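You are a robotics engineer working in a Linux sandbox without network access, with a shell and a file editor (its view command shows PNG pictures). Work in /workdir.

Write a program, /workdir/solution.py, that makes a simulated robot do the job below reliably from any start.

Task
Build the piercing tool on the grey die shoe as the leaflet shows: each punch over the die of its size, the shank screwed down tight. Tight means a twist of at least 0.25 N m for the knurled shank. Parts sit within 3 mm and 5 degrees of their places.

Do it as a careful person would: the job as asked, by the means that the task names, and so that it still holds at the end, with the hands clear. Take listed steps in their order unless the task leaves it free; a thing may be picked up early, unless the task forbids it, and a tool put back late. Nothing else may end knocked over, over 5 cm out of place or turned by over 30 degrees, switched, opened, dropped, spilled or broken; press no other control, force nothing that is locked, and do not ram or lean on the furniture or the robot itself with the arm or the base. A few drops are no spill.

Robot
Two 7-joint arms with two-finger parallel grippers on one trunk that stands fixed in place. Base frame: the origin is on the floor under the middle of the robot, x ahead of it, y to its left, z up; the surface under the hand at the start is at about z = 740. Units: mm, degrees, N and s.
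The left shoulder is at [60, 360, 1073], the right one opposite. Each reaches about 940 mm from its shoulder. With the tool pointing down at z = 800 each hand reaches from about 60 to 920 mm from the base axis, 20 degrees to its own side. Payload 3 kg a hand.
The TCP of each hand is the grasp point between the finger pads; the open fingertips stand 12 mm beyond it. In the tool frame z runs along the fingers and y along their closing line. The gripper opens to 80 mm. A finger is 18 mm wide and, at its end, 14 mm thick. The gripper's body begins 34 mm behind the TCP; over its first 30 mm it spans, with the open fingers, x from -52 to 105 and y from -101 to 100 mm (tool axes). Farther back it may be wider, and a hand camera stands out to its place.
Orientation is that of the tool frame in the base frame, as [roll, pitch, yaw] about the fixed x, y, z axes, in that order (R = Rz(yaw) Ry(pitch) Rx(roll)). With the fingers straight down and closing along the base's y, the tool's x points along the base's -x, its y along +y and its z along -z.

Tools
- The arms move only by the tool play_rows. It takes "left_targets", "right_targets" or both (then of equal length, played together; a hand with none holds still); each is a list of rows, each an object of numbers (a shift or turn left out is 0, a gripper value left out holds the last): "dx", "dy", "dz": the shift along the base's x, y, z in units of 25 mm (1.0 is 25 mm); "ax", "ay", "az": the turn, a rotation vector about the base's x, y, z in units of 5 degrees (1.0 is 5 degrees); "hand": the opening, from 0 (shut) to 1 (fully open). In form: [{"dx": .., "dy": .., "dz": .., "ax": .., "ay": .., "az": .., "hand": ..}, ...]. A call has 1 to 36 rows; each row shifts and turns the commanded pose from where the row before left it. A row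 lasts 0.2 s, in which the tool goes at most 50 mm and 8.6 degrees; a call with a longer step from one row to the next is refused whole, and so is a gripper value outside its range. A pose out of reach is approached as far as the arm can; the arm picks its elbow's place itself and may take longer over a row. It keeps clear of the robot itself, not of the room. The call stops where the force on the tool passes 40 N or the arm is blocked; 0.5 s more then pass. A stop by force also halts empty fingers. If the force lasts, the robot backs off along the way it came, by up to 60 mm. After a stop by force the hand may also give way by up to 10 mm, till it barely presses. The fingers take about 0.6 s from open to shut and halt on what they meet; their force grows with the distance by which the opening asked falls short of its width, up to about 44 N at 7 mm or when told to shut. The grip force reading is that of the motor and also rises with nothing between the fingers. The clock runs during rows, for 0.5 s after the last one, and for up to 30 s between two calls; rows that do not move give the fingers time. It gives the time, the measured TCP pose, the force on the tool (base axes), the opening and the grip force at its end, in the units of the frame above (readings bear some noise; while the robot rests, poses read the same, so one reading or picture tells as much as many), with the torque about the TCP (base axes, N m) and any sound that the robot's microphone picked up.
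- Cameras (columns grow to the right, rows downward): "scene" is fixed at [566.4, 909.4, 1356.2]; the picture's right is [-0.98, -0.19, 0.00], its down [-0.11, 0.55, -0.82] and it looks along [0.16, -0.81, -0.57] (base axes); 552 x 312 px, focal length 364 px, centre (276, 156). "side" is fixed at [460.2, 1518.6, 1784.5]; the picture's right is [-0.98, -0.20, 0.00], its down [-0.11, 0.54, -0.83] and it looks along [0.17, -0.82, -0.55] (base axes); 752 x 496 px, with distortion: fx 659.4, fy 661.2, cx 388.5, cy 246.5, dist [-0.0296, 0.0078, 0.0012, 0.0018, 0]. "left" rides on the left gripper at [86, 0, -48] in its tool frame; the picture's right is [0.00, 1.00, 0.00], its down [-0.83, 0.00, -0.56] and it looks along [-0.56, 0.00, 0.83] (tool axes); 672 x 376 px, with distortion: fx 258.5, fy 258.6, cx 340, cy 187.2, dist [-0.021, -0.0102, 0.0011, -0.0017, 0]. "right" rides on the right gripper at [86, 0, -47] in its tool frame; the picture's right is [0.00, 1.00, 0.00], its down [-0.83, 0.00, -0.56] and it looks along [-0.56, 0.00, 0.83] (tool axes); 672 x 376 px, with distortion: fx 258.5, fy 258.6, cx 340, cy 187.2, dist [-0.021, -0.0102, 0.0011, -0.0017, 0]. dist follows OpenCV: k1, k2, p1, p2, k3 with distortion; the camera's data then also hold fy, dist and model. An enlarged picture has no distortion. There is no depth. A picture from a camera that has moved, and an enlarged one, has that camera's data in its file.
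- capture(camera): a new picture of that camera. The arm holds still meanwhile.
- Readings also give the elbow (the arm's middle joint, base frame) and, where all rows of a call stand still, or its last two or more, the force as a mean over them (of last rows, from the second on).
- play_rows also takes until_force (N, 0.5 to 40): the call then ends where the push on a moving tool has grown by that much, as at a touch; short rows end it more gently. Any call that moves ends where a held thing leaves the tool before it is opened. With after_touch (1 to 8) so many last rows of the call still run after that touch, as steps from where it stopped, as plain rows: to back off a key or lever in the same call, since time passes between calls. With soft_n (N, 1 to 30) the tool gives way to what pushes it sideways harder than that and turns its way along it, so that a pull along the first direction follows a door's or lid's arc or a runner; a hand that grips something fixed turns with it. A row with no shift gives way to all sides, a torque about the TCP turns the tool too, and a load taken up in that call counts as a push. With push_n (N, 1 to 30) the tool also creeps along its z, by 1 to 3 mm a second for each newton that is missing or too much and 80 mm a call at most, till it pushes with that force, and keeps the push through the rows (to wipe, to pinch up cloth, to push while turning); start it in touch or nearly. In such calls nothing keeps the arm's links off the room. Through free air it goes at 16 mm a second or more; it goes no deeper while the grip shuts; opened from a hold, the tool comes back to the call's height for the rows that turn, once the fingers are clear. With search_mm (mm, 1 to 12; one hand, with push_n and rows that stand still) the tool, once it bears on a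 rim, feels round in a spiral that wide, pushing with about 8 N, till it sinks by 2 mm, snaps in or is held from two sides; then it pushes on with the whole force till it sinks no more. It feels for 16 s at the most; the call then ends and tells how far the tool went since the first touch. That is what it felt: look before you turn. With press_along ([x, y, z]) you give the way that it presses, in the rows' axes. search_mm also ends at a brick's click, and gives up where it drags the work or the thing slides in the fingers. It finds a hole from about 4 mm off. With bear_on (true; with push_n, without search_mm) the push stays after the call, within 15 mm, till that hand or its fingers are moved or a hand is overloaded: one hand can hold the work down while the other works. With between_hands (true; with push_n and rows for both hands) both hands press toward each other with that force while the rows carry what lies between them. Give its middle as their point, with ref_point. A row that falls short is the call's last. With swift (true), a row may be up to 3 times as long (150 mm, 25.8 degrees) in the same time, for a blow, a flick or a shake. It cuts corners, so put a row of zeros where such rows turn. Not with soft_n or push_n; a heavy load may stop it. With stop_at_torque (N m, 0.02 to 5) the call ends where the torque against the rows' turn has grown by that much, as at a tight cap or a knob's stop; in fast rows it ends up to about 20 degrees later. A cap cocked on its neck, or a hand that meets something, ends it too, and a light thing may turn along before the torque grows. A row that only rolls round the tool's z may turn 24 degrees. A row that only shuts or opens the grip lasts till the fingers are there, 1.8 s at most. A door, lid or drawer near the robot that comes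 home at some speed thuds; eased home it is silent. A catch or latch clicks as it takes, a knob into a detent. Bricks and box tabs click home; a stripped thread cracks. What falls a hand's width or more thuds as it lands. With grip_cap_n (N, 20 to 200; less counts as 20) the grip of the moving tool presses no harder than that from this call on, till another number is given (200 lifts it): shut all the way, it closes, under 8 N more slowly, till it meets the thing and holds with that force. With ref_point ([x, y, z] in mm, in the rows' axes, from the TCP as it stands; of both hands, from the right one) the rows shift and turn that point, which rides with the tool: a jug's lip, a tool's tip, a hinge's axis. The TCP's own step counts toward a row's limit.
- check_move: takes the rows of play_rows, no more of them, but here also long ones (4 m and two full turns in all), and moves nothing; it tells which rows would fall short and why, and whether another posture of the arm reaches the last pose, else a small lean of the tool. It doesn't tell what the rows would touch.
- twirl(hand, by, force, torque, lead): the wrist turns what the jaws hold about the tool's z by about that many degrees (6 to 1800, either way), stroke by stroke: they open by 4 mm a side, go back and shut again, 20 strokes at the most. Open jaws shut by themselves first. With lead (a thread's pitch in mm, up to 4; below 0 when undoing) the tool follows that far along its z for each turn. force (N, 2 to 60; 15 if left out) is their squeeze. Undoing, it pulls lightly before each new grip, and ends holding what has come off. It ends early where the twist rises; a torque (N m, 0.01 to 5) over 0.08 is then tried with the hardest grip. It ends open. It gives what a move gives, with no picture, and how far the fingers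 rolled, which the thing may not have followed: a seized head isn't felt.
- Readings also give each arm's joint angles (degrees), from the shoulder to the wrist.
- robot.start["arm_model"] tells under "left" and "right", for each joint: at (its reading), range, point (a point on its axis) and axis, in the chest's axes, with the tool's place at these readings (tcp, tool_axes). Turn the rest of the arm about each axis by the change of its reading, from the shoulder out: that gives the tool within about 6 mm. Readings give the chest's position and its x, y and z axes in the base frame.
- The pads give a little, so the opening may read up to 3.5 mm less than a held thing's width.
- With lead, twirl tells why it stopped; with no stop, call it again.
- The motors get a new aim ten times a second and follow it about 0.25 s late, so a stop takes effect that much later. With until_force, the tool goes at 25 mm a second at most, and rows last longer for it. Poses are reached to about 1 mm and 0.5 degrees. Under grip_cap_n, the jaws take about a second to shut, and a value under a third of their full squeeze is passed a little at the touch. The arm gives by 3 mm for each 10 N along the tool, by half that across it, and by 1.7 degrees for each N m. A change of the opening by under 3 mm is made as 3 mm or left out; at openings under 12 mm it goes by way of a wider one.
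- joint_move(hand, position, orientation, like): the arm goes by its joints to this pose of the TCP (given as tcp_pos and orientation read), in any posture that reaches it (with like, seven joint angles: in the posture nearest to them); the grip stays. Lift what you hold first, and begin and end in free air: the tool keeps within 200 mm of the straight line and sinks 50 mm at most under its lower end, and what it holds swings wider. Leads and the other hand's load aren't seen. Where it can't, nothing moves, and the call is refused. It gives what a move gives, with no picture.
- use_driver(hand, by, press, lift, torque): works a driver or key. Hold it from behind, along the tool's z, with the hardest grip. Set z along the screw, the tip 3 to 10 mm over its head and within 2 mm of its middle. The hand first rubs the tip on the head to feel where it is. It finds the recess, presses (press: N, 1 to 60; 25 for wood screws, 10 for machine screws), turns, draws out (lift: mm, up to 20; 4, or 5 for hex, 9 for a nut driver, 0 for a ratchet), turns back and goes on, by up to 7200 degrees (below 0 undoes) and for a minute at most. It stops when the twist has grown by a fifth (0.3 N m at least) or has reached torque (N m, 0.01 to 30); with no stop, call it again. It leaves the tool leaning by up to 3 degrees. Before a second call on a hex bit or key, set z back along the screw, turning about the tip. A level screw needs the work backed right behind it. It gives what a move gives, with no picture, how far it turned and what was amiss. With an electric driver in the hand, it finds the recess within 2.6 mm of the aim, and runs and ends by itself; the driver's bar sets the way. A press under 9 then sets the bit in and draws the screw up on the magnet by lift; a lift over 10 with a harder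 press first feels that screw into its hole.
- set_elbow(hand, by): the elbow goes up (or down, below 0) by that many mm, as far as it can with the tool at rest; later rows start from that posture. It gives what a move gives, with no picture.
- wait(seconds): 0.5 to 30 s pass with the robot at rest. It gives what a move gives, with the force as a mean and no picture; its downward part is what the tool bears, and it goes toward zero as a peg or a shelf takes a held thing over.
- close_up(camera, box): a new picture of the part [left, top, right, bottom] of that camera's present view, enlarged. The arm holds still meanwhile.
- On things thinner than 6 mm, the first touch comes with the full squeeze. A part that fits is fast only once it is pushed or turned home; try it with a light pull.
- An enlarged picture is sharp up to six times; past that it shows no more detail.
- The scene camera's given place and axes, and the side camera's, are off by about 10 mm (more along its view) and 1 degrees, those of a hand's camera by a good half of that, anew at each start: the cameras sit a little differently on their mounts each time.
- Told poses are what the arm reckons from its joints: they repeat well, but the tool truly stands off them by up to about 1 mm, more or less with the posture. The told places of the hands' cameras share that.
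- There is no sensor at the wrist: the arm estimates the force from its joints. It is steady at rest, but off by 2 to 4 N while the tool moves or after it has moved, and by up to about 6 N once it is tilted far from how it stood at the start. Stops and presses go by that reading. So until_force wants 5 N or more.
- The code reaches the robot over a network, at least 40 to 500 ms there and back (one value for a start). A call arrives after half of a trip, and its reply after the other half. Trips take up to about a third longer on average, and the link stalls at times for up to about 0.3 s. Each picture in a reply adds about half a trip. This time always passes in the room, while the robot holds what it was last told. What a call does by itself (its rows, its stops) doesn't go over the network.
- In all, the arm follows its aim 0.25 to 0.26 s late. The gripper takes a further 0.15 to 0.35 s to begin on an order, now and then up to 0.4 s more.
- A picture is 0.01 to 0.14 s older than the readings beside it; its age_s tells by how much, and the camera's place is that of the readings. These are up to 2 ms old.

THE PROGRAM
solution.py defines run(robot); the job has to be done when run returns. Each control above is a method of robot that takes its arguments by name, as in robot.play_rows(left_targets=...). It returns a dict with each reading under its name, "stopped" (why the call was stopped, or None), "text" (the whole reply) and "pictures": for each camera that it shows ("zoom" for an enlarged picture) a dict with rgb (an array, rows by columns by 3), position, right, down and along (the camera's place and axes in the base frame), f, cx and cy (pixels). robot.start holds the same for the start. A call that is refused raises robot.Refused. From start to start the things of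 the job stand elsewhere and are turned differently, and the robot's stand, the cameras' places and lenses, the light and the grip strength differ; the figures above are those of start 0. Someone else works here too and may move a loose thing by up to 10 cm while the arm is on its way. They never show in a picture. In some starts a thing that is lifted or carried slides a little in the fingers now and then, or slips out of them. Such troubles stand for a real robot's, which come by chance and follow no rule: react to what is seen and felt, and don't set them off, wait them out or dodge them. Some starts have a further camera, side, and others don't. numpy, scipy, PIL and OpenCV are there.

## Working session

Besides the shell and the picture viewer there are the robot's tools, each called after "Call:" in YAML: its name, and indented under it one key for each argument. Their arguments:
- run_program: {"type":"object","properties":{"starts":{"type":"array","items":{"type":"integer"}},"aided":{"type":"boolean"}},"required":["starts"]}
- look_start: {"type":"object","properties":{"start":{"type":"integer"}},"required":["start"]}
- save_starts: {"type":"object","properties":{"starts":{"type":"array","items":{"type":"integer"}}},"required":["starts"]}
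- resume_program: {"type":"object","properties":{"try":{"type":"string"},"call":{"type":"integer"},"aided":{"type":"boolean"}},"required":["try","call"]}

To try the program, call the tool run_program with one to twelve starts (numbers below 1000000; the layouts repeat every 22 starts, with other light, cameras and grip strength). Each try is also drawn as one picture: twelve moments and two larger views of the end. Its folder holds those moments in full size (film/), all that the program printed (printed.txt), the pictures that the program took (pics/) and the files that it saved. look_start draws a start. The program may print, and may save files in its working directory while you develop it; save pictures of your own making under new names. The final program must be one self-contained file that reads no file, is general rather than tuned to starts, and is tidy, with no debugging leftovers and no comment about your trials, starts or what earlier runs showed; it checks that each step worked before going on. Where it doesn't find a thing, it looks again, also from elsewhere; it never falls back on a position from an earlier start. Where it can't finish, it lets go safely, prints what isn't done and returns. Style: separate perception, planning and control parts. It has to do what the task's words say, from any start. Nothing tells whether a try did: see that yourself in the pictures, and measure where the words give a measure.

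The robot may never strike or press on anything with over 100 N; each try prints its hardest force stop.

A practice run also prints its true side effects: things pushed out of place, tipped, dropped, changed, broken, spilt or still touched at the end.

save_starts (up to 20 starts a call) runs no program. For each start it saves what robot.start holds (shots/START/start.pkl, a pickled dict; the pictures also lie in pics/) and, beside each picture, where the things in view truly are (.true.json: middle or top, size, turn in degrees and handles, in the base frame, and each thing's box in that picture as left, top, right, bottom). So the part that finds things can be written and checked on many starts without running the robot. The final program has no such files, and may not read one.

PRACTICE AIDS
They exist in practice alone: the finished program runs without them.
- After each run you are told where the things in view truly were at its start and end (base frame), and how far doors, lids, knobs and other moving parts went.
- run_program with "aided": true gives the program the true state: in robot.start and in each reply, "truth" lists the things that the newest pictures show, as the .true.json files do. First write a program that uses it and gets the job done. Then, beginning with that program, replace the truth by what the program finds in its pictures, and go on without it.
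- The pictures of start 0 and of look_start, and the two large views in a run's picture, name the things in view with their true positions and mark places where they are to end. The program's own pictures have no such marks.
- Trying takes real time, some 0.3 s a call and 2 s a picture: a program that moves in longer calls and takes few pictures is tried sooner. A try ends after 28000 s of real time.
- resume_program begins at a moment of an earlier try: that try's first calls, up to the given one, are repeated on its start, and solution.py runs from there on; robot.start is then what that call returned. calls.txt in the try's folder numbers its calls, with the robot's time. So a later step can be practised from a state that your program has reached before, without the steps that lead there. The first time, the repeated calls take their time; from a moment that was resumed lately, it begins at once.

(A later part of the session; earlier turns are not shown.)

```bash
cd /workdir && cat src/c_vision.py
```

```text
# ----------------------------------------------------------------------------------------------
# Perception: fitting shapes to the edges in a picture
# ----------------------------------------------------------------------------------------------

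class View:
    """A picture and the pose of its camera, corrected by what is known of the camera's mount."""

    def __init__(self, picture, mount=np.eye(4), wood=None):
        self.rgb = np.ascontiguousarray(picture["rgb"])
        axes = np.stack([picture["right"], picture["down"], picture["along"]], 1)
        u, _, vt = np.linalg.svd(axes)
        self.told = frame(picture["position"], u @ vt)
        self.pose = self.told @ mount
        self.focal = np.array([picture["f"], picture.get("fy", picture["f"])], float)
        self.centre = np.array([picture["cx"], picture["cy"]], float) - 0.5
        self.dist = picture.get("dist")
        self.size = np.array(self.rgb.shape[1::-1])
        self.wood, self.tool, self.screens = wood, None, []
        self._slopes = {}

    @property
    def eye(self):
        return self.pose[:3, 3]

    def project(self, points, pose=None):
        local = apply(inverse(self.pose if pose is None else pose), points)
        xy = local[..., :2] / np.maximum(local[..., 2:], 1.0)
        if self.dist is not None:
            k1, k2, p1, p2, k3 = self.dist
            x, y = np.clip(xy[..., 0], -1.7, 1.7), np.clip(xy[..., 1], -1.1, 1.1)
            r2 = x * x + y * y
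            gain = 1 + r2 * (k1 + r2 * (k2 + r2 * k3))
            xy = np.stack([x * gain + 2 * p1 * x * y + p2 * (r2 + 2 * x * x),
                           y * gain + p1 * (r2 + 2 * y * y) + 2 * p2 * x * y], -1)
        return xy * self.focal + self.centre

    def scale(self, point):
        """Pixels to the millimetre at this point."""
        return self.focal[0] / max(apply(inverse(self.pose), point)[2], 1.0)

    def inside(self, pixels, margin=2):
        return ((pixels >= margin) & (pixels <= self.size - 1 - margin)).all(-1)

    def sees(self, points, others=()):
        seen = self.inside(self.project(points))
        for body in itertools.chain(self.screens, others):
            seen &= ~body.blocks(points, self.eye)
        return seen

    def colours(self, points):
        return sample(self.rgb, self.project(points)).astype(np.float32)

    def slopes(self, blur):
        """The structure tensor (xx, xy, yy) of the colours, in units of the picture's grain."""
        if blur not in self._slopes:
            tone = cv2.GaussianBlur(np.sqrt(self.rgb.astype(np.float32) + 8), (0, 0), blur)
            dx, dy = (cv2.Scharr(tone, -1, a, 1 - a, scale=1 / 32) for a in (1, 0))
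            tensor = np.dstack([(dx * dx).sum(2), (dx * dy).sum(2), (dy * dy).sum(2)])
            grain = np.median(tensor[..., 0] + tensor[..., 2]) + (0.02 / blur) ** 2
            self._slopes[blur] = (tensor / grain).astype(np.float32)
        return self._slopes[blur]

    def edge_strength(self, pixels, normals, blur):
        """How steeply the colour changes across a line through each pixel, and not along it."""
        xx, xy, yy = np.moveaxis(sample(self.slopes(blur), pixels), -1, 0)
        nx, ny = normals[..., 0], normals[..., 1]
        across = xx * nx * nx + 2 * xy * nx * ny + yy * ny * ny
        steep = np.sqrt(np.maximum(across, 0)) - 1.5 * np.sqrt(np.maximum(xx + yy - across, 0))
        return np.maximum(steep, 0) * self.inside(pixels)


def sample(image, pixels):
    flat = np.asarray(pixels, np.float32).reshape(-1, 2)
    count = len(flat)
    padded = np.zeros((-(-max(count, 1) // 1024) * 1024, 2), np.float32)
    padded[:count] = flat
    values = cv2.remap(image, padded.reshape(-1, 1024, 2), None, cv2.INTER_LINEAR,
                       borderMode=cv2.BORDER_REPLICATE)
    return values.reshape(len(padded), -1)[:count].reshape(np.shape(pixels)[:-1] + image.shape[2:])


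def credit(strength):
    """How much an edge of this strength counts, from 0 to 1."""
    return strength ** 2 / (strength ** 2 + 9.0)


def outline(view, shape, pose, others=()):
    """The shape's edge points in sight (in its own frame), and their normals in the picture."""
    edges = shape.edges(apply(inverse(pose), view.eye))
    edges = edges[view.sees(apply(pose, edges[:, :3]), others)]
    step = view.project(apply(pose, edges[:, :3] + 0.1 * edges[:, 3:])) - view.project(apply(pose, edges[:, :3]))
    return edges[:, :3], unit(step[:, ::-1] * [1, -1])


@dataclass
class Match:
    pose: np.ndarray
    score: float
    count: int = 0
    spread: np.ndarray = None


def sweep(view, shape, poses, shifts, others=(), keep=3):
    """The best of all these poses under all these shifts, judged by the edges under the outline."""
    step = np.sort(np.linalg.norm(shifts - shifts[0], axis=1))[min(1, len(shifts) - 1)]
    blur = float(np.clip(round(0.5 * step * view.scale(poses[0][:3, 3])), 1, 4))
    found = []
    for pose in poses:
        points, normals = outline(view, shape, pose, others)
        if len(points) < 15:
            continue
        some = np.linspace(0, len(points) - 1, min(len(points), 160)).astype(int)
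        pixels = view.project(apply(pose, points[some])[None] + shifts[:, None])
        strength = view.edge_strength(pixels, normals[some][None], blur)
        scores = (strength / (strength + 8)).mean(1)
        for _ in range(keep):
            best = scores.argmax()
            found.append(Match(shifted(pose, shifts[best]), float(scores[best])))
            scores[np.linalg.norm(shifts - shifts[best], axis=1) < 2.5 * step] = -1
    return sorted(found, key=lambda match: -match.score)[:keep]


def grid(*axes):
    """All shifts along the given (direction, reach, step) axes."""
    shifts = np.zeros((1, 3))
    for direction, reach, step in axes:
        count = int(round(reach / step))
        along = np.arange(-count, count + 1)[:, None] * step * np.asarray(direction, float)
        shifts = (shifts[:, None] + along[None]).reshape(-1, 3)
    return shifts


def level_grid(reach, step):
    return grid(((1, 0, 0), reach, step), ((0, 1, 0), reach, step))


def edge_candidates(view, pixels, normals, reach):
    """Offsets and credits of the edges that cross each normal within the reach."""
    t = np.arange(-math.ceil(reach) - 1, math.ceil(reach) + 1.1, 0.5)
    strength = view.edge_strength(pixels[:, None] + t[:, None] * normals[:, None], normals[:, None], 1.0)
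    before, here, after = strength[:, :-2], strength[:, 1:-1], strength[:, 2:]
    peak = (here > before) & (here >= after)
    offsets = t[1:-1] + 0.25 * (before - after) / np.minimum(before - 2 * here + after, -1e-6) * peak
    return offsets, credit(here) * peak * (0.5 + 0.5 * here / (here.max(1, keepdims=True) + 1e-6))


def refine(views, shape, start, doubt, others=(), prior=None, reach=1.5):
    """Pulls the shape's outline onto the edges in the views.

    doubt is the 6 x 6 covariance of the prior pose's shift and turn about the shape's middle.
    """
    prior = start if prior is None else prior
    middle = np.array([0, 0, shape.height / 2])
    stiffness = np.linalg.inv(doubt)
    pose, score, count, normal_matrix = start, 0.0, 0, stiffness
    for widths in ((0.6, 0.45, 0.35, 0.25), (0.3, 0.2, 0.12), (0.0, 0.0, 0.0)):
        pivot, rows = apply(pose, middle), []
        for view in views:
            points, normals = outline(view, shape, pose, others)
            pixels = view.project(apply(pose, points))
            slope = np.stack([((view.project(apply(nudged(pose, 0.01 * axis, pivot), points)) - pixels)
                               * normals).sum(1) / 0.01 for axis in np.eye(6)], 1)
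            span = max(reach * view.scale(pivot), 2.5)
            rows.append((slope, span) + edge_candidates(view, pixels, normals, span))
        count = sum(len(row[0]) for row in rows)
        if count < 15:
            return Match(start, 0.0, count, doubt)
        strayed = np.r_[pivot - apply(prior, middle), turn_vector(pose[:3, :3] @ prior[:3, :3].T)]
        change = np.zeros(6)
        for width in np.repeat(widths, 2):
            normal_matrix, pull, score = stiffness.copy(), -stiffness @ strayed, 0.0
            for slope, span, offsets, credits in rows:
                sigma = max(width * span, 0.9)
                miss = offsets - (slope @ change)[:, None]
                weights = credits * np.exp(-0.5 * (miss / sigma) ** 2)
                total = weights.sum(1)
                aim = (weights * offsets).sum(1) / (total + 1e-9)
                trust = total / (total + 0.25) / (4 * sigma ** 2)
                normal_matrix += slope.T @ (slope * trust[:, None])
                pull += slope.T @ (aim * trust)
                score += weights.max(1).sum() / count
            change = np.linalg.solve(normal_matrix, pull)
        pose = nudged(pose, change, pivot)
    return Match(pose, float(score), count, np.linalg.inv(normal_matrix))


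def doubt_of(shift, spin, axes=np.eye(3), lever=(0, 0, 0)):
    """A covariance from the doubts in shift (mm) and turn (degrees) along the given axes.

    lever leads from the point that it turns about to the shape's middle.
    """
    both = np.kron(np.eye(2), axes)
    both[:3, 3:] = np.radians(np.cross(axes.T, lever)).T
    return both @ np.diag(np.r_[shift, spin].astype(float) ** 2) @ both.T


def best_of(matches):
    return max(matches, key=lambda match: match.score)


def locate(view, shape, poses, shifts, doubt, others=(), keep=3):
    """The best match of the shape near the given poses."""
    matches = [refine([view], shape, rough.pose, doubt, others)
               for rough in sweep(view, shape, poses, shifts, others, keep)]
    return best_of(matches + [Match(poses[0], 0.0, 0, doubt)])
```

```bash
cd /workdir && cat src/d_finding.py
```

```text
# ----------------------------------------------------------------------------------------------
# Perception: finding the things on the bench
# ----------------------------------------------------------------------------------------------

WORK_AREA = ((480, 1020), (-520, 640))
CELL = 1.5
SIGHT = 300


def tones(rgb):
    logs = np.log(np.asarray(rgb, np.float32) + 6)
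    return np.stack([logs[..., 0] - logs[..., 1], logs[..., 2] - logs[..., 1], logs[..., 1]], -1)


def wood_tone(view):
    """The tone of the table, which stands in for a white balance."""
    found = tones(cv2.blur(view.rgb, (5, 5))).reshape(-1, 3)
    woody = (found[:, 0] > 0.03) & (found[:, 0] < 0.45) & (found[:, 1] < -0.18) & (found[:, 1] > -0.6)
    return np.median(found[woody] if woody.sum() > 1000 else found, axis=0)


def spot(view, kind, foot_height, count=4):
    """Rough poses at which the view shows a face of the kind's colour and outline, best first."""
    shape = kind.shape
    xs, ys = (np.arange(low, high, CELL) for low, high in WORK_AREA)
    cells = np.stack(np.broadcast_arrays(xs[:, None], ys[None], foot_height + shape.height), -1)
    alike = kind.tint.likeness(tones(view.colours(cells)) - view.wood) * view.inside(view.project(cells))
    half = math.ceil((shape.radius + 6) / CELL)
    x, y = np.mgrid[-half:half + 1, -half:half + 1] * CELL
    yaws = [0] if shape.round else np.arange(0, 180, 5)
    scores = []
    for yaw in yaws:
        c, s = math.cos(math.radians(yaw)), math.sin(math.radians(yaw))
        face = shape.on_face(c * x + s * y, c * y - s * x)
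        around = shape.on_face(c * x + s * y, c * y - s * x, inset=-6) & ~face
        kernel = face / face.sum() - 0.7 * around / around.sum()
        scores.append(cv2.filter2D(alike.astype(np.float32), -1, kernel.astype(np.float32)))
    best, best_yaw, found = np.max(scores, 0), np.argmax(scores, 0), []
    while len(found) < count and best.max() > 0.15:
        i, j = np.unravel_index(best.argmax(), best.shape)
        found.append(upright([xs[i], ys[j], foot_height], yaws[best_yaw[i, j]]))
        best[np.hypot(xs[:, None] - xs[i], ys[None] - ys[j]) < shape.radius + 6] = 0
    return found


def face_likeness(view, kind, pose, others=()):
    """How much of the face that is in sight has the kind's colour."""
    shape = kind.shape
    x, y = np.mgrid[-1:1:41j, -1:1:41j] * shape.radius
    on = shape.on_face(x, y, inset=0.8)
    points = apply(pose, np.stack([x[on], y[on], np.full(on.sum(), shape.height)], 1))
    points = points[view.sees(points, others)]
    if len(points) < 0.2 * on.sum():
        return 0.0
    return float(kind.tint.likeness(tones(view.colours(points)) - view.wood).mean())


def fit_resting(view, kind, rough, reach, others=(), lift=0.6):
    """Fits the kind within the reach of a rough pose and lift of its height, leaning as that does."""
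    shape, middle = kind.shape, middle_of(kind.shape, rough)
    doubt = doubt_of([reach, reach, lift], [0.15 + lift / 6] * 2 + [3])
    spins = np.linspace(-1, 1, 2 * math.ceil(reach / 4) + 1) * min(reach / 2, 6)
    poses = [nudged(rough, np.r_[unit(view.eye - middle) * depth, UP * spin], middle)
             for spin in ([0] if shape.round and lean_of(rough) < 5 else spins)
             for depth in ([0] if lift < 3 else [-1.5 * lift, 0, 1.5 * lift])]
    match = locate(view, shape, poses, level_grid(reach, 1.0), doubt, others)
    return refine([view], shape, match.pose, doubt, others)


def fit_either_way(view, kind, rough, reach, others=(), lift=0.6):
    """Like fit_resting, but a plate is tried both ways round."""
    match = fit_resting(view, kind, rough, reach, others, lift)
    if kind.shape.round:
        return match
    doubt = doubt_of([1, 1, lift], [0.15 + lift / 6] * 2 + [1])
    return best_of([match, refine([view], kind.shape, spun(match.pose, 180), doubt, others)])


def recognise(view, kind, rough, reach, others=(), lift=0.6):
    """Like fit_either_way, but the score also counts the colour of the face."""
    match = fit_either_way(view, kind, rough, reach, others, lift)
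    match.score *= min(1.0, face_likeness(view, kind, match.pose, others) / 0.5)
    return match


def find_guide(view, thing, others):
    """Fits a plate that cannot be far from where it is thought to be."""
    return locate(view, thing.kind.shape, [thing.pose], level_grid(2, 0.5), doubt_of([2, 2, 1.5], [0.3, 0.3, 0.6]), others)


def fit_held(view, kind, held):
    """Fits a part between the jaws, where it may have slid down or swung about their line."""
    shape, across, pose = kind.shape, view.tool[:3, 1], view.tool @ held
    axes = np.stack([np.cross(across, UP), across, UP], 1)
    lever = apply(pose, [0, 0, shape.height / 2]) - view.tool[:3, 3]
    doubt = doubt_of([0.3, 0.5, 2.5], [0.4, 1, 0.3], axes, lever)
    matches = {drop: refine([view], shape, raised(pose, -drop), doubt, prior=pose) for drop in (0, 2.5, 5, 7.5)}
    match = matches[max(matches, key=lambda drop: matches[drop].score - 0.01 * drop)]
    if match.score > kind.sure:
        return match
    poses = [view.tool @ frame(rotation=turn([0, swing, 0])) @ held for swing in range(-20, 21, 4)]
    shifts = grid((axes[:, 0], 6, 1.0), (UP, 12, 1.0))
    return locate(view, shape, poses, shifts, doubt_of([1, 0.5, 3], [0.5, 4, 0.5], axes, lever), keep=4)


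def grounded(view, pose, like, point):
    """The pose, leaning like another and slid along the sight line till their points are level."""
    seen, height = apply(pose, point), apply(like, point)[2]
    seen = view.eye + (seen - view.eye) * (height - view.eye[2]) / (seen[2] - view.eye[2])
    spin = turn_vector(pose[:3, :3] @ like[:3, :3].T)[2]
    return frame(seen, turn(UP * spin) @ like[:3, :3]) @ frame(-np.asarray(point, float))


@dataclass
class Sighting:
    side: str
    told: np.ndarray        # the camera's pose as the arm tells it
    seen: np.ndarray        # the shoe's pose in the camera's frame
    weight: np.ndarray      # whitens an error of that pose


def sighting_of(side, view, match):
    spread = match.spread + doubt_of([0.35] * 3, [0.12] * 3)
    return Sighting(side, view.told, inverse(view.pose) @ match.pose, np.linalg.cholesky(np.linalg.inv(spread)).T)


def calibrate(sightings):
    """The shoe's pose and the true mounts of the hand cameras that best explain the sightings."""
    middle = [0, 0, SHOE.shape.height / 2]

    def unpack(x):
        mounts = {side: frame(x[i:i + 3], turn(x[i + 3:i + 6])) for side, i in (("left", 4), ("right", 10))}
        return upright(x[:3], x[3]), mounts

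    def errors(x):
        shoe, mounts = unpack(x)
        found = [[(x[2] - TABLE_HEIGHT) / 0.4], x[4:] / np.tile([4, 4, 7, 0.6, 0.6, 0.6], 2)]
        for sighting in sightings:
            seen = sighting.told @ mounts[sighting.side] @ sighting.seen
            spin = turn_vector(seen[:3, :3] @ shoe[:3, :3].T)
            found.append(sighting.weight @ np.r_[apply(seen, middle) - apply(shoe, middle), spin])
        return np.concatenate(found)

    first = sightings[0].told @ sightings[0].seen
    start = np.r_[first[:2, 3], TABLE_HEIGHT, yaw_of(first), np.zeros(12)]
    return unpack(least_squares(errors, start, loss="soft_l1", f_scale=2.0).x)


class Eye:
    """The camera on one hand."""

    def __init__(self, robot, arm):
        self.robot, self.arm, self.side = robot, arm, arm.side
        self.lens = View(robot.start["pictures"][self.side])
        self.on_tool = inverse(arm.pose) @ self.lens.told
        self.mount = np.eye(4)
        self.wood = wood_tone(self.lens)
        self.tool = arm.pose    # at the last picture, which tells it more exactly than the arm does

    def view_of(self, picture):
        view = View(picture, self.mount, self.wood)
        view.tool = self.tool = view.told @ inverse(self.on_tool)
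        view.screens = [Body(finger_solids(self.arm.width, padding=1.5), view.tool)]
        return view

    def wide(self):
        return self.view_of(self.robot.capture(camera=self.side)["pictures"][self.side])

    def close(self, shape, pose, margin):
        """A picture of the shape at this pose and of the margin round it, at up to 4 px a mm."""
        camera = self.arm.pose @ self.on_tool @ self.mount
        pixels = self.lens.project(apply(pose, shape.hull), camera)
        scale = self.lens.focal[0] / max(apply(inverse(camera), pose[:3, 3])[2], 30)
        extent = np.ptp(pixels, axis=0) + 2 * margin * scale
        size = self.lens.size * min(1.0, max(*(extent / self.lens.size), scale / 4, 1 / 6))
        corner = np.clip((pixels.min(0) + pixels.max(0) - size) / 2, 0, self.lens.size - size)
        box = [float(np.floor(edge)) for edge in (*corner, *(corner + size))]
        return self.view_of(self.robot.close_up(camera=self.side, box=box)["pictures"]["zoom"])

    def viewpoint(self, point, rotation, distance):
        """The tool's pose at which the camera looks at the point from that distance."""
        return frame(point - rotation @ apply(self.on_tool, [0, 0, distance]), rotation)


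def look_for(eye, bench, thing, view):
    """The pose of a thing that the view shows standing on the table, or None."""
    kind, others = thing.kind, bench.screens(but=thing)
    height = bench.level + kind.stand
    for rough in spot(view, kind, height):
        if abs(rough[1, 3] - view.eye[1]) > SIGHT:
            continue
        if any(other.body.distance(apply(rough, [0, 0, kind.shape.height - 2])) < 3 for other in bench.known(but=thing)):
            continue
        close = eye.close(kind.shape, rough, 25)
        match = recognise(close, kind, rough, 14, others)
        if match.score > kind.sure:
            return grounded(close, match.pose, rough, [0, 0, kind.shape.height])
    return None


def look_again(eye, thing, reach, others):
    """The exact pose of a thing that rests within the reach of where it was seen, or None."""
    kind = thing.kind
    view = eye.close(kind.shape, thing.pose, reach + 6)
    match = fit_either_way(view, kind, thing.pose, reach, others)
    point = [0, 0, kind.shape.height * (1 if lean_of(thing.pose) < 10 else 0.5)]
    pose = grounded(view, match.pose, thing.pose, point)
    return pose if match.score > kind.sure and gap_between(pose, thing.pose)[1] < 7 else None


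def offset_of_mouth(eye, berth, hold, bench):
    """How far the hole of a berth is seen beside the place where it was thought to be."""
    guide = berth.guide
    view = eye.close(guide.kind.shape, guide.pose, 6)
    match = find_guide(view, guide, bench.screens(but=guide) + [Body(hold.kind.shape.solids, view.tool @ hold.pose)])
    if match.score < guide.kind.sure:
        return np.zeros(3)
    hole = apply(inverse(guide.pose), berth.mouth)
    return apply(grounded(view, match.pose, guide.pose, hole), hole) - berth.mouth


def look_in_rack(eye, bench, view):
    """Notes which of the missing pillars and punches stands in each slot of the rack."""
    for along in RACK_SLOTS:
        slot = bench.rack.pose @ frame([along, 0, PILLAR.stand])
        wanted = {thing.kind: thing for thing in bench.missing() if thing.kind.stand == PILLAR.stand}
        taken = any(np.linalg.norm(thing.pose[:3, 3] - slot[:3, 3]) < 10 for thing in bench.known())
        if taken or not wanted or not view.sees(apply(slot, PILLAR.shape.hull)).all():
            continue
        close = eye.close(PILLAR.shape, slot, 10)
        matches = {kind: fit_resting(close, kind, slot, 3, bench.screens()) for kind in wanted}
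        kind = max(matches, key=lambda kind: matches[kind].score)
        if matches[kind].score > 1.2 * kind.sure:
            wanted[kind].pose = grounded(close, matches[kind].pose, slot, [0, 0, kind.shape.height])


def look_round(eye, bench):
    """Notes every missing thing that can be made out from where the camera stands."""
    view = eye.wide()
    for thing in sorted(bench.missing(), key=lambda thing: -thing.kind.shape.radius):
        if thing.kind.stand != PILLAR.stand:
            thing.pose = look_for(eye, bench, thing, view)
        if thing.kind is SHANK and thing.pose is not None:
            bench.holder = thing.pose[:3, 3] - UP * SHANK.stand
    if bench.rack.pose is not None:
        look_in_rack(eye, bench, view)


# ----------------------------------------------------------------------------------------------
# Perception: finding a part that has been moved or has fallen
# ----------------------------------------------------------------------------------------------

LOOSE = doubt_of([5, 5, 6], [15, 15, 15])


@dataclass
class Lead:
    """A close picture that may show a lost part, and the likeliest matches in it."""
    view: View
    matches: list

    @property
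    def score(self):
        return self.matches[0].score if self.matches else 0.0


def oddities(view, bench, cell=3.0):
    """Places on the table at which the view shows something small that is not yet accounted for."""
    xs, ys = (np.arange(low, high, cell) for low, high in WORK_AREA)
    cells = np.stack(np.broadcast_arrays(xs[:, None], ys[None], bench.level + 8), -1)
    points = cells.reshape(-1, 3)
    odd = (WOOD.likeness(tones(view.colours(points)) - view.wood) < 0.6) | ~view.sees(points)
    hidden = ~view.sees(points, bench.obstacles())
    odd, hidden = (mask.reshape(cells.shape[:2]).astype(np.uint8) for mask in (odd, hidden))
    odd = cv2.morphologyEx(odd, cv2.MORPH_TOPHAT, np.ones((27, 27))) > cv2.dilate(hidden, np.ones((5, 5)))
    odd = cv2.morphologyEx(odd.astype(np.uint8), cv2.MORPH_CLOSE, np.ones((3, 3)))
    _, _, boxes, middles = cv2.connectedComponentsWithStats(odd)
    return [np.array([xs[0] + i * cell, ys[0] + j * cell, bench.level])
            for box, (j, i) in zip(boxes[1:], middles[1:]) if box[-1] * cell ** 2 > 70]


def ways_to_lie(kind, place):
    """Poses in which a round part may have come to rest on a place, propped on something or not."""
    leans = {0, *kind.rests} | (set() if kind.squat else {60, 75, 105, 120})
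    bearings = np.arange(0, 360, 2.5 + 250 / kind.shape.height)
    return [laid(kind.shape, place, bearing, lean) for lean in leans
            for bearing in (bearings if lean % 180 else [0])
            if not kind.reversible or lean < 90 or (lean == 90 and bearing < 180)]


def hiding_places(view, bench, thing, near):
    """Groups of poses, within 26 mm of which a lost part may be."""
    kind = thing.kind
    if not kind.shape.round:
        return [[spun(rough, spin) for spin in (-5, 0, 5)] for rough in spot(view, kind, bench.level, count=2)]
    places = sorted(oddities(view, bench), key=lambda place: np.linalg.norm(place[:2] - near[:2]))[:5]
    if bench.rack.pose is not None:
        tops = [apply(bench.rack.pose, [along, 0, RACK.shape.height]) for along in RACK_SLOTS]
        places += [top for top in tops if np.linalg.norm(top[:2] - near[:2]) < 80]
    return [ways_to_lie(kind, place) for place in places] + [[thing.former]] * (thing.former is not None)


def lead_in(view, kind, poses):
    """Fits the kind near the poses. What would be hidden of it counts as missing."""
    view.screens = []
    roughs = sweep(view, kind.shape, poses, level_grid(26, 2), keep=16)
    matches = [refine([view], kind.shape, rough.pose, LOOSE, reach=2.5) for rough in roughs]
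    return Lead(view, sorted(matches, key=lambda match: -match.score)[:5])


def leads_to(eye, bench, thing, near):
    """What may be the lost part, as far as can be told from where the camera stands; best first."""
    kind, view = thing.kind, eye.wide()
    leads = [lead_in(eye.close(kind.shape, poses[0], 50 if kind.shape.round else 30), kind, poses)
             for poses in hiding_places(view, bench, thing, near)
             if view.sees(middle_of(kind.shape, poses[0])[None])[0]]
    return sorted((lead for lead in leads if lead.score > kind.sure), key=lambda lead: -lead.score)


def follow_lead(view, kind, lead):
    """The best match of the kind both in the lead's picture and in a view from another side."""
    shape, found = kind.shape, [Match(lead.matches[0].pose, 0.0)]
    view.screens = []
    for match in lead.matches:
        middle = middle_of(shape, match.pose)
        ray = unit(lead.view.eye - middle)
        hinge = unit(np.cross(ray, match.pose[:3, 2]))
        poses = [nudged(match.pose, np.r_[ray * depth, hinge * swing], middle)
                 for depth in range(-20, 36, 4) for swing in range(-32, 33, 8)]
        for rough in sweep(view, shape, poses, level_grid(2, 2), keep=2):
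            pose = refine([lead.view, view], shape, rough.pose, LOOSE, reach=2.5).pose
            ways = [pose] if shape.round else [pose, spun(pose, 180)]
            found += [refine([lead.view, view], shape, way, LOOSE) for way in ways]
    return best_of(found)


def end_for_end(shape, pose):
    return pose @ frame([0, 0, shape.height], turn([180, 0, 0]))


def come_to_rest(kind, pose, level):
    """The pose, put right where it is close to one in which the kind rests on the table or in its stand."""
    shape = kind.shape
    if kind.reversible and lean_of(pose) > 100:
        pose = end_for_end(shape, pose)
    lean, height = lean_of(pose), span_of(shape, pose)[0] - level
    rest = min((0, *kind.rests), key=lambda rest: abs(rest - lean))
    floor = min((0, kind.stand * (rest == 0)), key=lambda floor: abs(floor - height))
    if abs(rest - lean) > 3 + 150 / max(shape.height, shape.radius) or abs(floor - height) > 4:
        return pose
    hinge = unit(np.cross(UP, pose[:3, 2]))
    pose = nudged(pose, np.r_[0, 0, 0, hinge * (rest - lean)], middle_of(shape, pose))
    return raised(pose, level + floor - span_of(shape, pose)[0])
```

```bash
cd /workdir && cat src/e_planning.py src/f_control.py
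```

```text
# ----------------------------------------------------------------------------------------------
# Planning: what an arm reaches, and how a hand takes and places a part
# ----------------------------------------------------------------------------------------------

FINGERS_DOWN = np.diag([-1.0, 1.0, -1.0])
FINGERTIP, FINGER_HALF_WIDTH = 12.0, 9.0
FINGER = [(9, 0, 14.5, -8, 12), (10, 3, 20, -16, -8), (11, 5, 28, -34, -16)]
PALM = [Box((-22, -101, -100), (22, 101, -34)), Box((-52, -17, -80), (-22, 17, -37)),
        Box((22, -8, -90), (50, 8, -60)), Box((50, -8, -75), (70, 8, -48)), Box((70, -24, -72), (105, 24, -34))]
RELEASE = 8
TWISTS = np.arange(-190, 91, 10)
TILTS = (0, 8, 16, 22, 28, 33, 38, 43, 48)


class Trouble(Exception):
    """A step did not go as it should."""


def finger_solids(opening, padding=0.0):
    boxes = []
    for half_width, inner, outer, back, front in FINGER:
        for side in (-1, 1):
            ys = sorted(side * (opening / 2 + y) for y in (inner - padding / 3, outer + padding))
            boxes.append(Box((-half_width - padding, ys[0], back - padding), (half_width + padding, ys[1], front)))
    return boxes


@functools.cache
def hand_skin(opening):
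    return np.vstack([box.skin(4.5) for box in finger_solids(opening)] + [box.skin(8) for box in PALM])


def attitude(heading, tilt):
    """The tool's rotation: a heading of 0 has the camera at the robot's side, a tilt raises it."""
    return turn([0, 0, heading]) @ turn([0, tilt, 0]) @ FINGERS_DOWN


def heading_of(tool):
    return math.degrees(math.atan2(-tool[0, 1], tool[1, 1]))


def lowest_edge(tool):
    """The middle of the shut fingertips' lowest edge or face, in the tool's frame."""
    return np.array([-FINGER_HALF_WIDTH * np.clip(tool[2, 0] / 0.08, -1, 1), 0, FINGERTIP])


def finger_drop(tool):
    """How far the fingertips reach below the TCP."""
    return FINGERTIP * abs(tool[2, 2]) + FINGER_HALF_WIDTH * abs(tool[2, 0])


class Reach:
    """Where one arm can put its tool."""

    STRETCH, WRIST_OFFSET, HAND_LENGTH = 719.3, 88.0, 207.0

    def __init__(self, start, side):
        self.sign = 1 if side == "left" else -1
        self.shoulder = np.add(start["chest position"], start["arm_model"][side]["point"][0])

    def azimuth(self, position):
        return math.degrees(math.atan2(position[1] - self.shoulder[1], position[0] - self.shoulder[0]))

    def twist(self, tool):
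        """About the angle of the arm's last joint."""
        return wrap(self.sign * (heading_of(tool) - self.azimuth(tool[:3, 3])) + 45) - 45

    def stance(self, position, twist, tilt):
        return frame(position, attitude(self.azimuth(position) + self.sign * twist, tilt))

    def spare(self, tool):
        """By how much the arm could stretch farther."""
        axis = tool[:3, 2]
        way = self.shoulder - (tool[:3, 3] - self.HAND_LENGTH * axis)
        along = way @ axis
        return self.STRETCH - math.hypot(along, np.linalg.norm(way - along * axis) - self.WRIST_OFFSET)

    def strain(self, tool, rise=0.0):
        """The cost of working at this pose and up to that far over it; infinite if out of reach."""
        spare = min(self.spare(tool), self.spare(raised(tool, rise)))
        twist = self.twist(tool)
        if spare < 3 or not TWISTS[0] - 3 < twist < TWISTS[-1] + 5:
            return math.inf
        lean = tool[:2, 2]
        askew = np.linalg.norm(lean - np.linalg.norm(lean) * unit(tool[:2, 3] - self.shoulder[:2]))
        return 1.5 * max(0, 16 - spare) + 0.2 * max(0, abs(twist + 50) - 125) + 0.01 * abs(twist) + 25 * askew

    def path(self, start, end, pace):
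        """The poses of the rows from start to end, drawn in where they would be out of reach."""
        headings = [self.azimuth(pose[:3, 3]) + self.sign * self.twist(pose) for pose in (start, end)]
        leans = [turn([0, 0, -heading]) @ pose[:3, :3] for heading, pose in zip(headings, (start, end))]
        lean = turn_vector(leans[1] @ leans[0].T)
        spare = min(10, self.spare(start) - 0.5, self.spare(end) - 0.5)
        count = math.ceil(max(np.linalg.norm(end[:3, 3] - start[:3, 3]) / pace, 1,
                              (abs(headings[1] - headings[0]) + np.linalg.norm(lean) / 2) / 8))
        while True:
            poses = [start]
            for part in np.arange(1, count + 1) / count:
                rotation = turn([0, 0, np.interp(part, [0, 1], headings)]) @ turn(part * lean) @ leans[0]
                pose = frame(start[:3, 3] + part * (end[:3, 3] - start[:3, 3]), rotation)
                while self.spare(pose) < spare:
                    pose[:2, 3] += 0.5 * unit(self.shoulder[:2] - pose[:2, 3])
                poses.append(pose)
            if all(shift <= pace + 1 and spin < 8.3 for shift, spin in map(gap_between, poses, poses[1:])):
                return poses[1:]
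            count += 1


def crowding(tool, opening, bench, obstacles):
    """The cost of having the hand here among the obstacles; infinite if it would touch one."""
    points = apply(tool, hand_skin(opening))
    far_side = max([body.pose[0, 3] for body in obstacles] + [tool[0, 3]]) + 30
    beyond = (points[:, 0] - far_side - (points[:, 2] - bench.level)).max()
    points = points[points[:, 2] < bench.skyline() + 10]
    if not len(points):
        return 0.0
    near = [body for body in obstacles if np.linalg.norm(body.pose[:2, 3] - tool[:2, 3]) < 230]
    gap = min([body.distance(points).min() for body in near] + [points[:, 2].min() - bench.level + 3])
    return math.inf if gap < 0.5 else 30 / gap + 0.4 * max(0, beyond)


def lowest_hold(berth, tool):
    """The tool's pose over a berth at which the part is in as far as the fingers can take it."""
    return raised(tool, berth.pressed * max(0, berth.mouth[2] + finger_drop(tool) - tool[2, 3]))


def plan_placing(reach, kind, held, berth, bench, obstacles):
    """The cost and the tool's pose of the best way to hold the part in its berth."""
    best = (math.inf, None)
    for spin in range(0, 360, 10) if kind.shape.round else [0]:
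        tool = spun(berth.pose, spin) @ inverse(held)
        cost = reach.strain(tool, berth.depth + 20)
        if berth.screw:
            cost = max(cost, reach.strain(spun(berth.pose, spin - berth.screw) @ inverse(held)))
        if cost < best[0]:
            lowest = raised(lowest_hold(berth, tool), 5 * berth.pressed)
            cost += crowding(lowest, kind.width + RELEASE, bench, obstacles)
            best = min(best, (cost, tool), key=lambda option: option[0])
    return best


@dataclass
class Grasp:
    cost: float
    arm: object = None
    thing: Thing = None
    tool: np.ndarray = None
    opening: float = None


def holds_of(reach, thing):
    """Ways to hold an upright part: (cost, tool poses that hold it alike)."""
    kind = thing.kind
    if kind.shape.round:
        point = apply(thing.pose, [0, 0, kind.grip])
        return [(0.6 * tilt, [reach.stance(point, twist, tilt) for twist in TWISTS]) for tilt in TILTS]
    return [(0.8 * abs(tilt) + 0.3 * abs(along), [thing.pose @ frame([along, 0, kind.grip], attitude(heading, tilt))])
            for heading in (0, 180) for tilt in (0, -6, 6, -12, 12) for along in (0, -14, 14, -7, 7)]


def plan_grasp(arms, things, berth, bench):
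    """The best arm, part and grasp to fill the berth."""
    best = Grasp(math.inf)
    for arm, thing in itertools.product(arms, things):
        obstacles = bench.obstacles(but=thing)
        for cost, tools in sorted(holds_of(arm.reach, thing), key=lambda hold: hold[0]):
            tools = [(arm.reach.strain(tool, 60), tool) for tool in tools]
            if cost + min(strain for strain, _ in tools) >= best.cost:
                continue
            held = inverse(tools[0][1]) @ thing.pose
            cost += plan_placing(arm.reach, thing.kind, held, berth, bench, obstacles)[0]
            for (strain, tool), (play, risk) in itertools.product(tools, ((14, 0), (10, 3), (6, 8))):
                if cost + strain + risk < best.cost:
                    opening = thing.kind.width + play
                    total = cost + strain + risk + crowding(tool, opening, bench, obstacles)
                    best = min(best, Grasp(total, arm, thing, tool, opening), key=lambda grasp: grasp.cost)
    if best.arm is None:
        raise Trouble(f"no hand can take the {things[0].kind.name} to its place")
    return best


# ----------------------------------------------------------------------------------------------
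# Control: moving an arm and its jaws
# ----------------------------------------------------------------------------------------------

STILL = {"dx": 0.0}
MOST_ROWS, FULL_OPENING = 36, 80.0


class Link:
    """Passes orders to the robot and keeps its newest readings."""

    def __init__(self, robot):
        self.robot, self.readings = robot, robot.start

    def order(self, control, **arguments):
        try:
            self.readings = getattr(self.robot, control)(**arguments)
        except self.robot.Refused as refusal:
            raise Trouble(f"the robot refused an order: {refusal}") from refusal
        return self.readings


def row_between(start, end):
    shift = (end[:3, 3] - start[:3, 3]) / 25
    spin = turn_vector(end[:3, :3] @ start[:3, :3].T) / 5
    return dict(zip(("dx", "dy", "dz", "ax", "ay", "az"), map(float, (*shift, *spin))))


class Arm:
    def __init__(self, link, side):
        self.link, self.side = link, side
        self.reach = Reach(link.readings, side)

    def reading(self, name):
        return np.array(self.link.readings[f"{self.side}_{name}"], float)

    @property
    def pose(self):
        rotation = Rotation.from_euler("xyz", self.reading("orientation"), degrees=True)
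        return frame(self.reading("tcp_pos"), rotation.as_matrix())

    @property
    def height(self):
        return self.reading("tcp_pos")[2]

    @property
    def width(self):
        return float(self.reading("grip_width"))

    def play(self, rows, **options):
        return self.link.order("play_rows", **{f"{self.side}_targets": rows}, **options)

    def rows_to(self, targets, pace):
        poses = [self.pose]
        for target in targets:
            if max(gap_between(poses[-1], target)) > 0.05:
                poses += self.reach.path(poses[-1], target, pace) + [target]
        return list(map(row_between, poses, poses[1:])) or [dict(STILL)]

    def move(self, *targets, pace=35, opening=None, **options):
        """Goes straight from target to target; it is trouble if the arm is stopped or falls short."""
        rows = self.rows_to(targets, pace)
        if opening is not None:
            rows[0]["hand"] = opening / FULL_OPENING
        for first in range(0, len(rows), MOST_ROWS):
            reply = self.play(rows[first:first + MOST_ROWS], **options)
            if reply["stopped"]:
                raise Trouble(f"the {self.side} arm was stopped: {reply['stopped']}")
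        shift, spin = gap_between(self.pose, targets[-1])
        if shift > 6 or spin > 4:
            raise Trouble(f"the {self.side} arm fell short by {shift:.0f} mm and {spin:.0f} degrees")

    def travel(self, target, ceiling, opening=None):
        """Goes up, across at no less than that height of the TCP, and down to the target."""
        up, over = (raised(pose, max(0, ceiling - pose[2, 3])) for pose in (self.pose, target))
        self.move(up, over, target, opening=opening)

    def settle(self, target, within=0.35):
        for _ in range(4):
            shift, spin = gap_between(self.pose, target)
            if shift < 2 * within and spin < within and np.linalg.norm((self.pose - target)[:2, 3]) < within:
                break
            self.move(target, pace=10)

    def lower(self, start, distance):
        """Goes straight down from that pose, by the distance or till it meets something."""
        self.play(self.rows_to([start, raised(start, -distance)], pace=5)[:MOST_ROWS], until_force=8)

    def set_jaws(self, opening):
        self.play([{"hand": opening / FULL_OPENING}, STILL, STILL])

    def grip(self, width):
        """Shuts the jaws on a thing of that width, with a halt just before they meet it."""
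        for _ in range(3):
            near = [{"hand": (width + 2.5) / FULL_OPENING}, STILL] * (self.width > width + 6)
            if not self.play(near + [{"hand": 0.0}] + [STILL] * 5)["stopped"]:
                break

    def grips(self, width):
        return abs(self.width - width + 0.6) < 2.5 and self.reading("grip_force") > 10

    def push(self, force, distance=0.0):
        """Creeps down by about that distance, giving way sideways, till it bears with that force."""
        rows = [STILL] * int(min(MOST_ROWS, 7 + distance / 2.2))
        self.play(rows, push_n=float(np.clip(force, 1, 30)), press_along=[0, 0, -1], soft_n=2)

    def feel_for_hole(self, force, within):
        self.play([STILL] * 4, push_n=float(np.clip(force, 1, 30)), press_along=[0, 0, -1], search_mm=within)

    def twirl(self, angle, torque):
        """Screws in what stands between the jaws; tells whether it came to a stop."""
        reply = self.link.order("twirl", hand=self.side, by=angle, force=20, torque=torque, lead=THREAD_PITCH)
        return bool(reply["stopped"])

    def screw_on(self, angle, force):
        """Turns the hand clockwise about the vertical while it bears down with that force."""
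        count = math.ceil(angle / 5)
        self.play([{"az": -angle / count / 5}] * count, push_n=float(force), press_along=[0, 0, -1], soft_n=2)

    def wring(self, width, torque):
        """Grips, turns clockwise bit by bit up to that torque and lets go; gives the torque reached."""
        opening = self.width
        self.grip(width)
        moments = [self.reading("moment")[2]]
        while len(moments) < 14 and np.mean(moments[-2:]) - moments[0] < torque:
            self.play([{"az": -0.2}] * 2 + [STILL] * 3)
            moments.append(self.reading("moment")[2])
        self.set_jaws(opening)
        return np.mean(moments[-2:]) - (moments[0] + self.reading("moment")[2]) / 2
```

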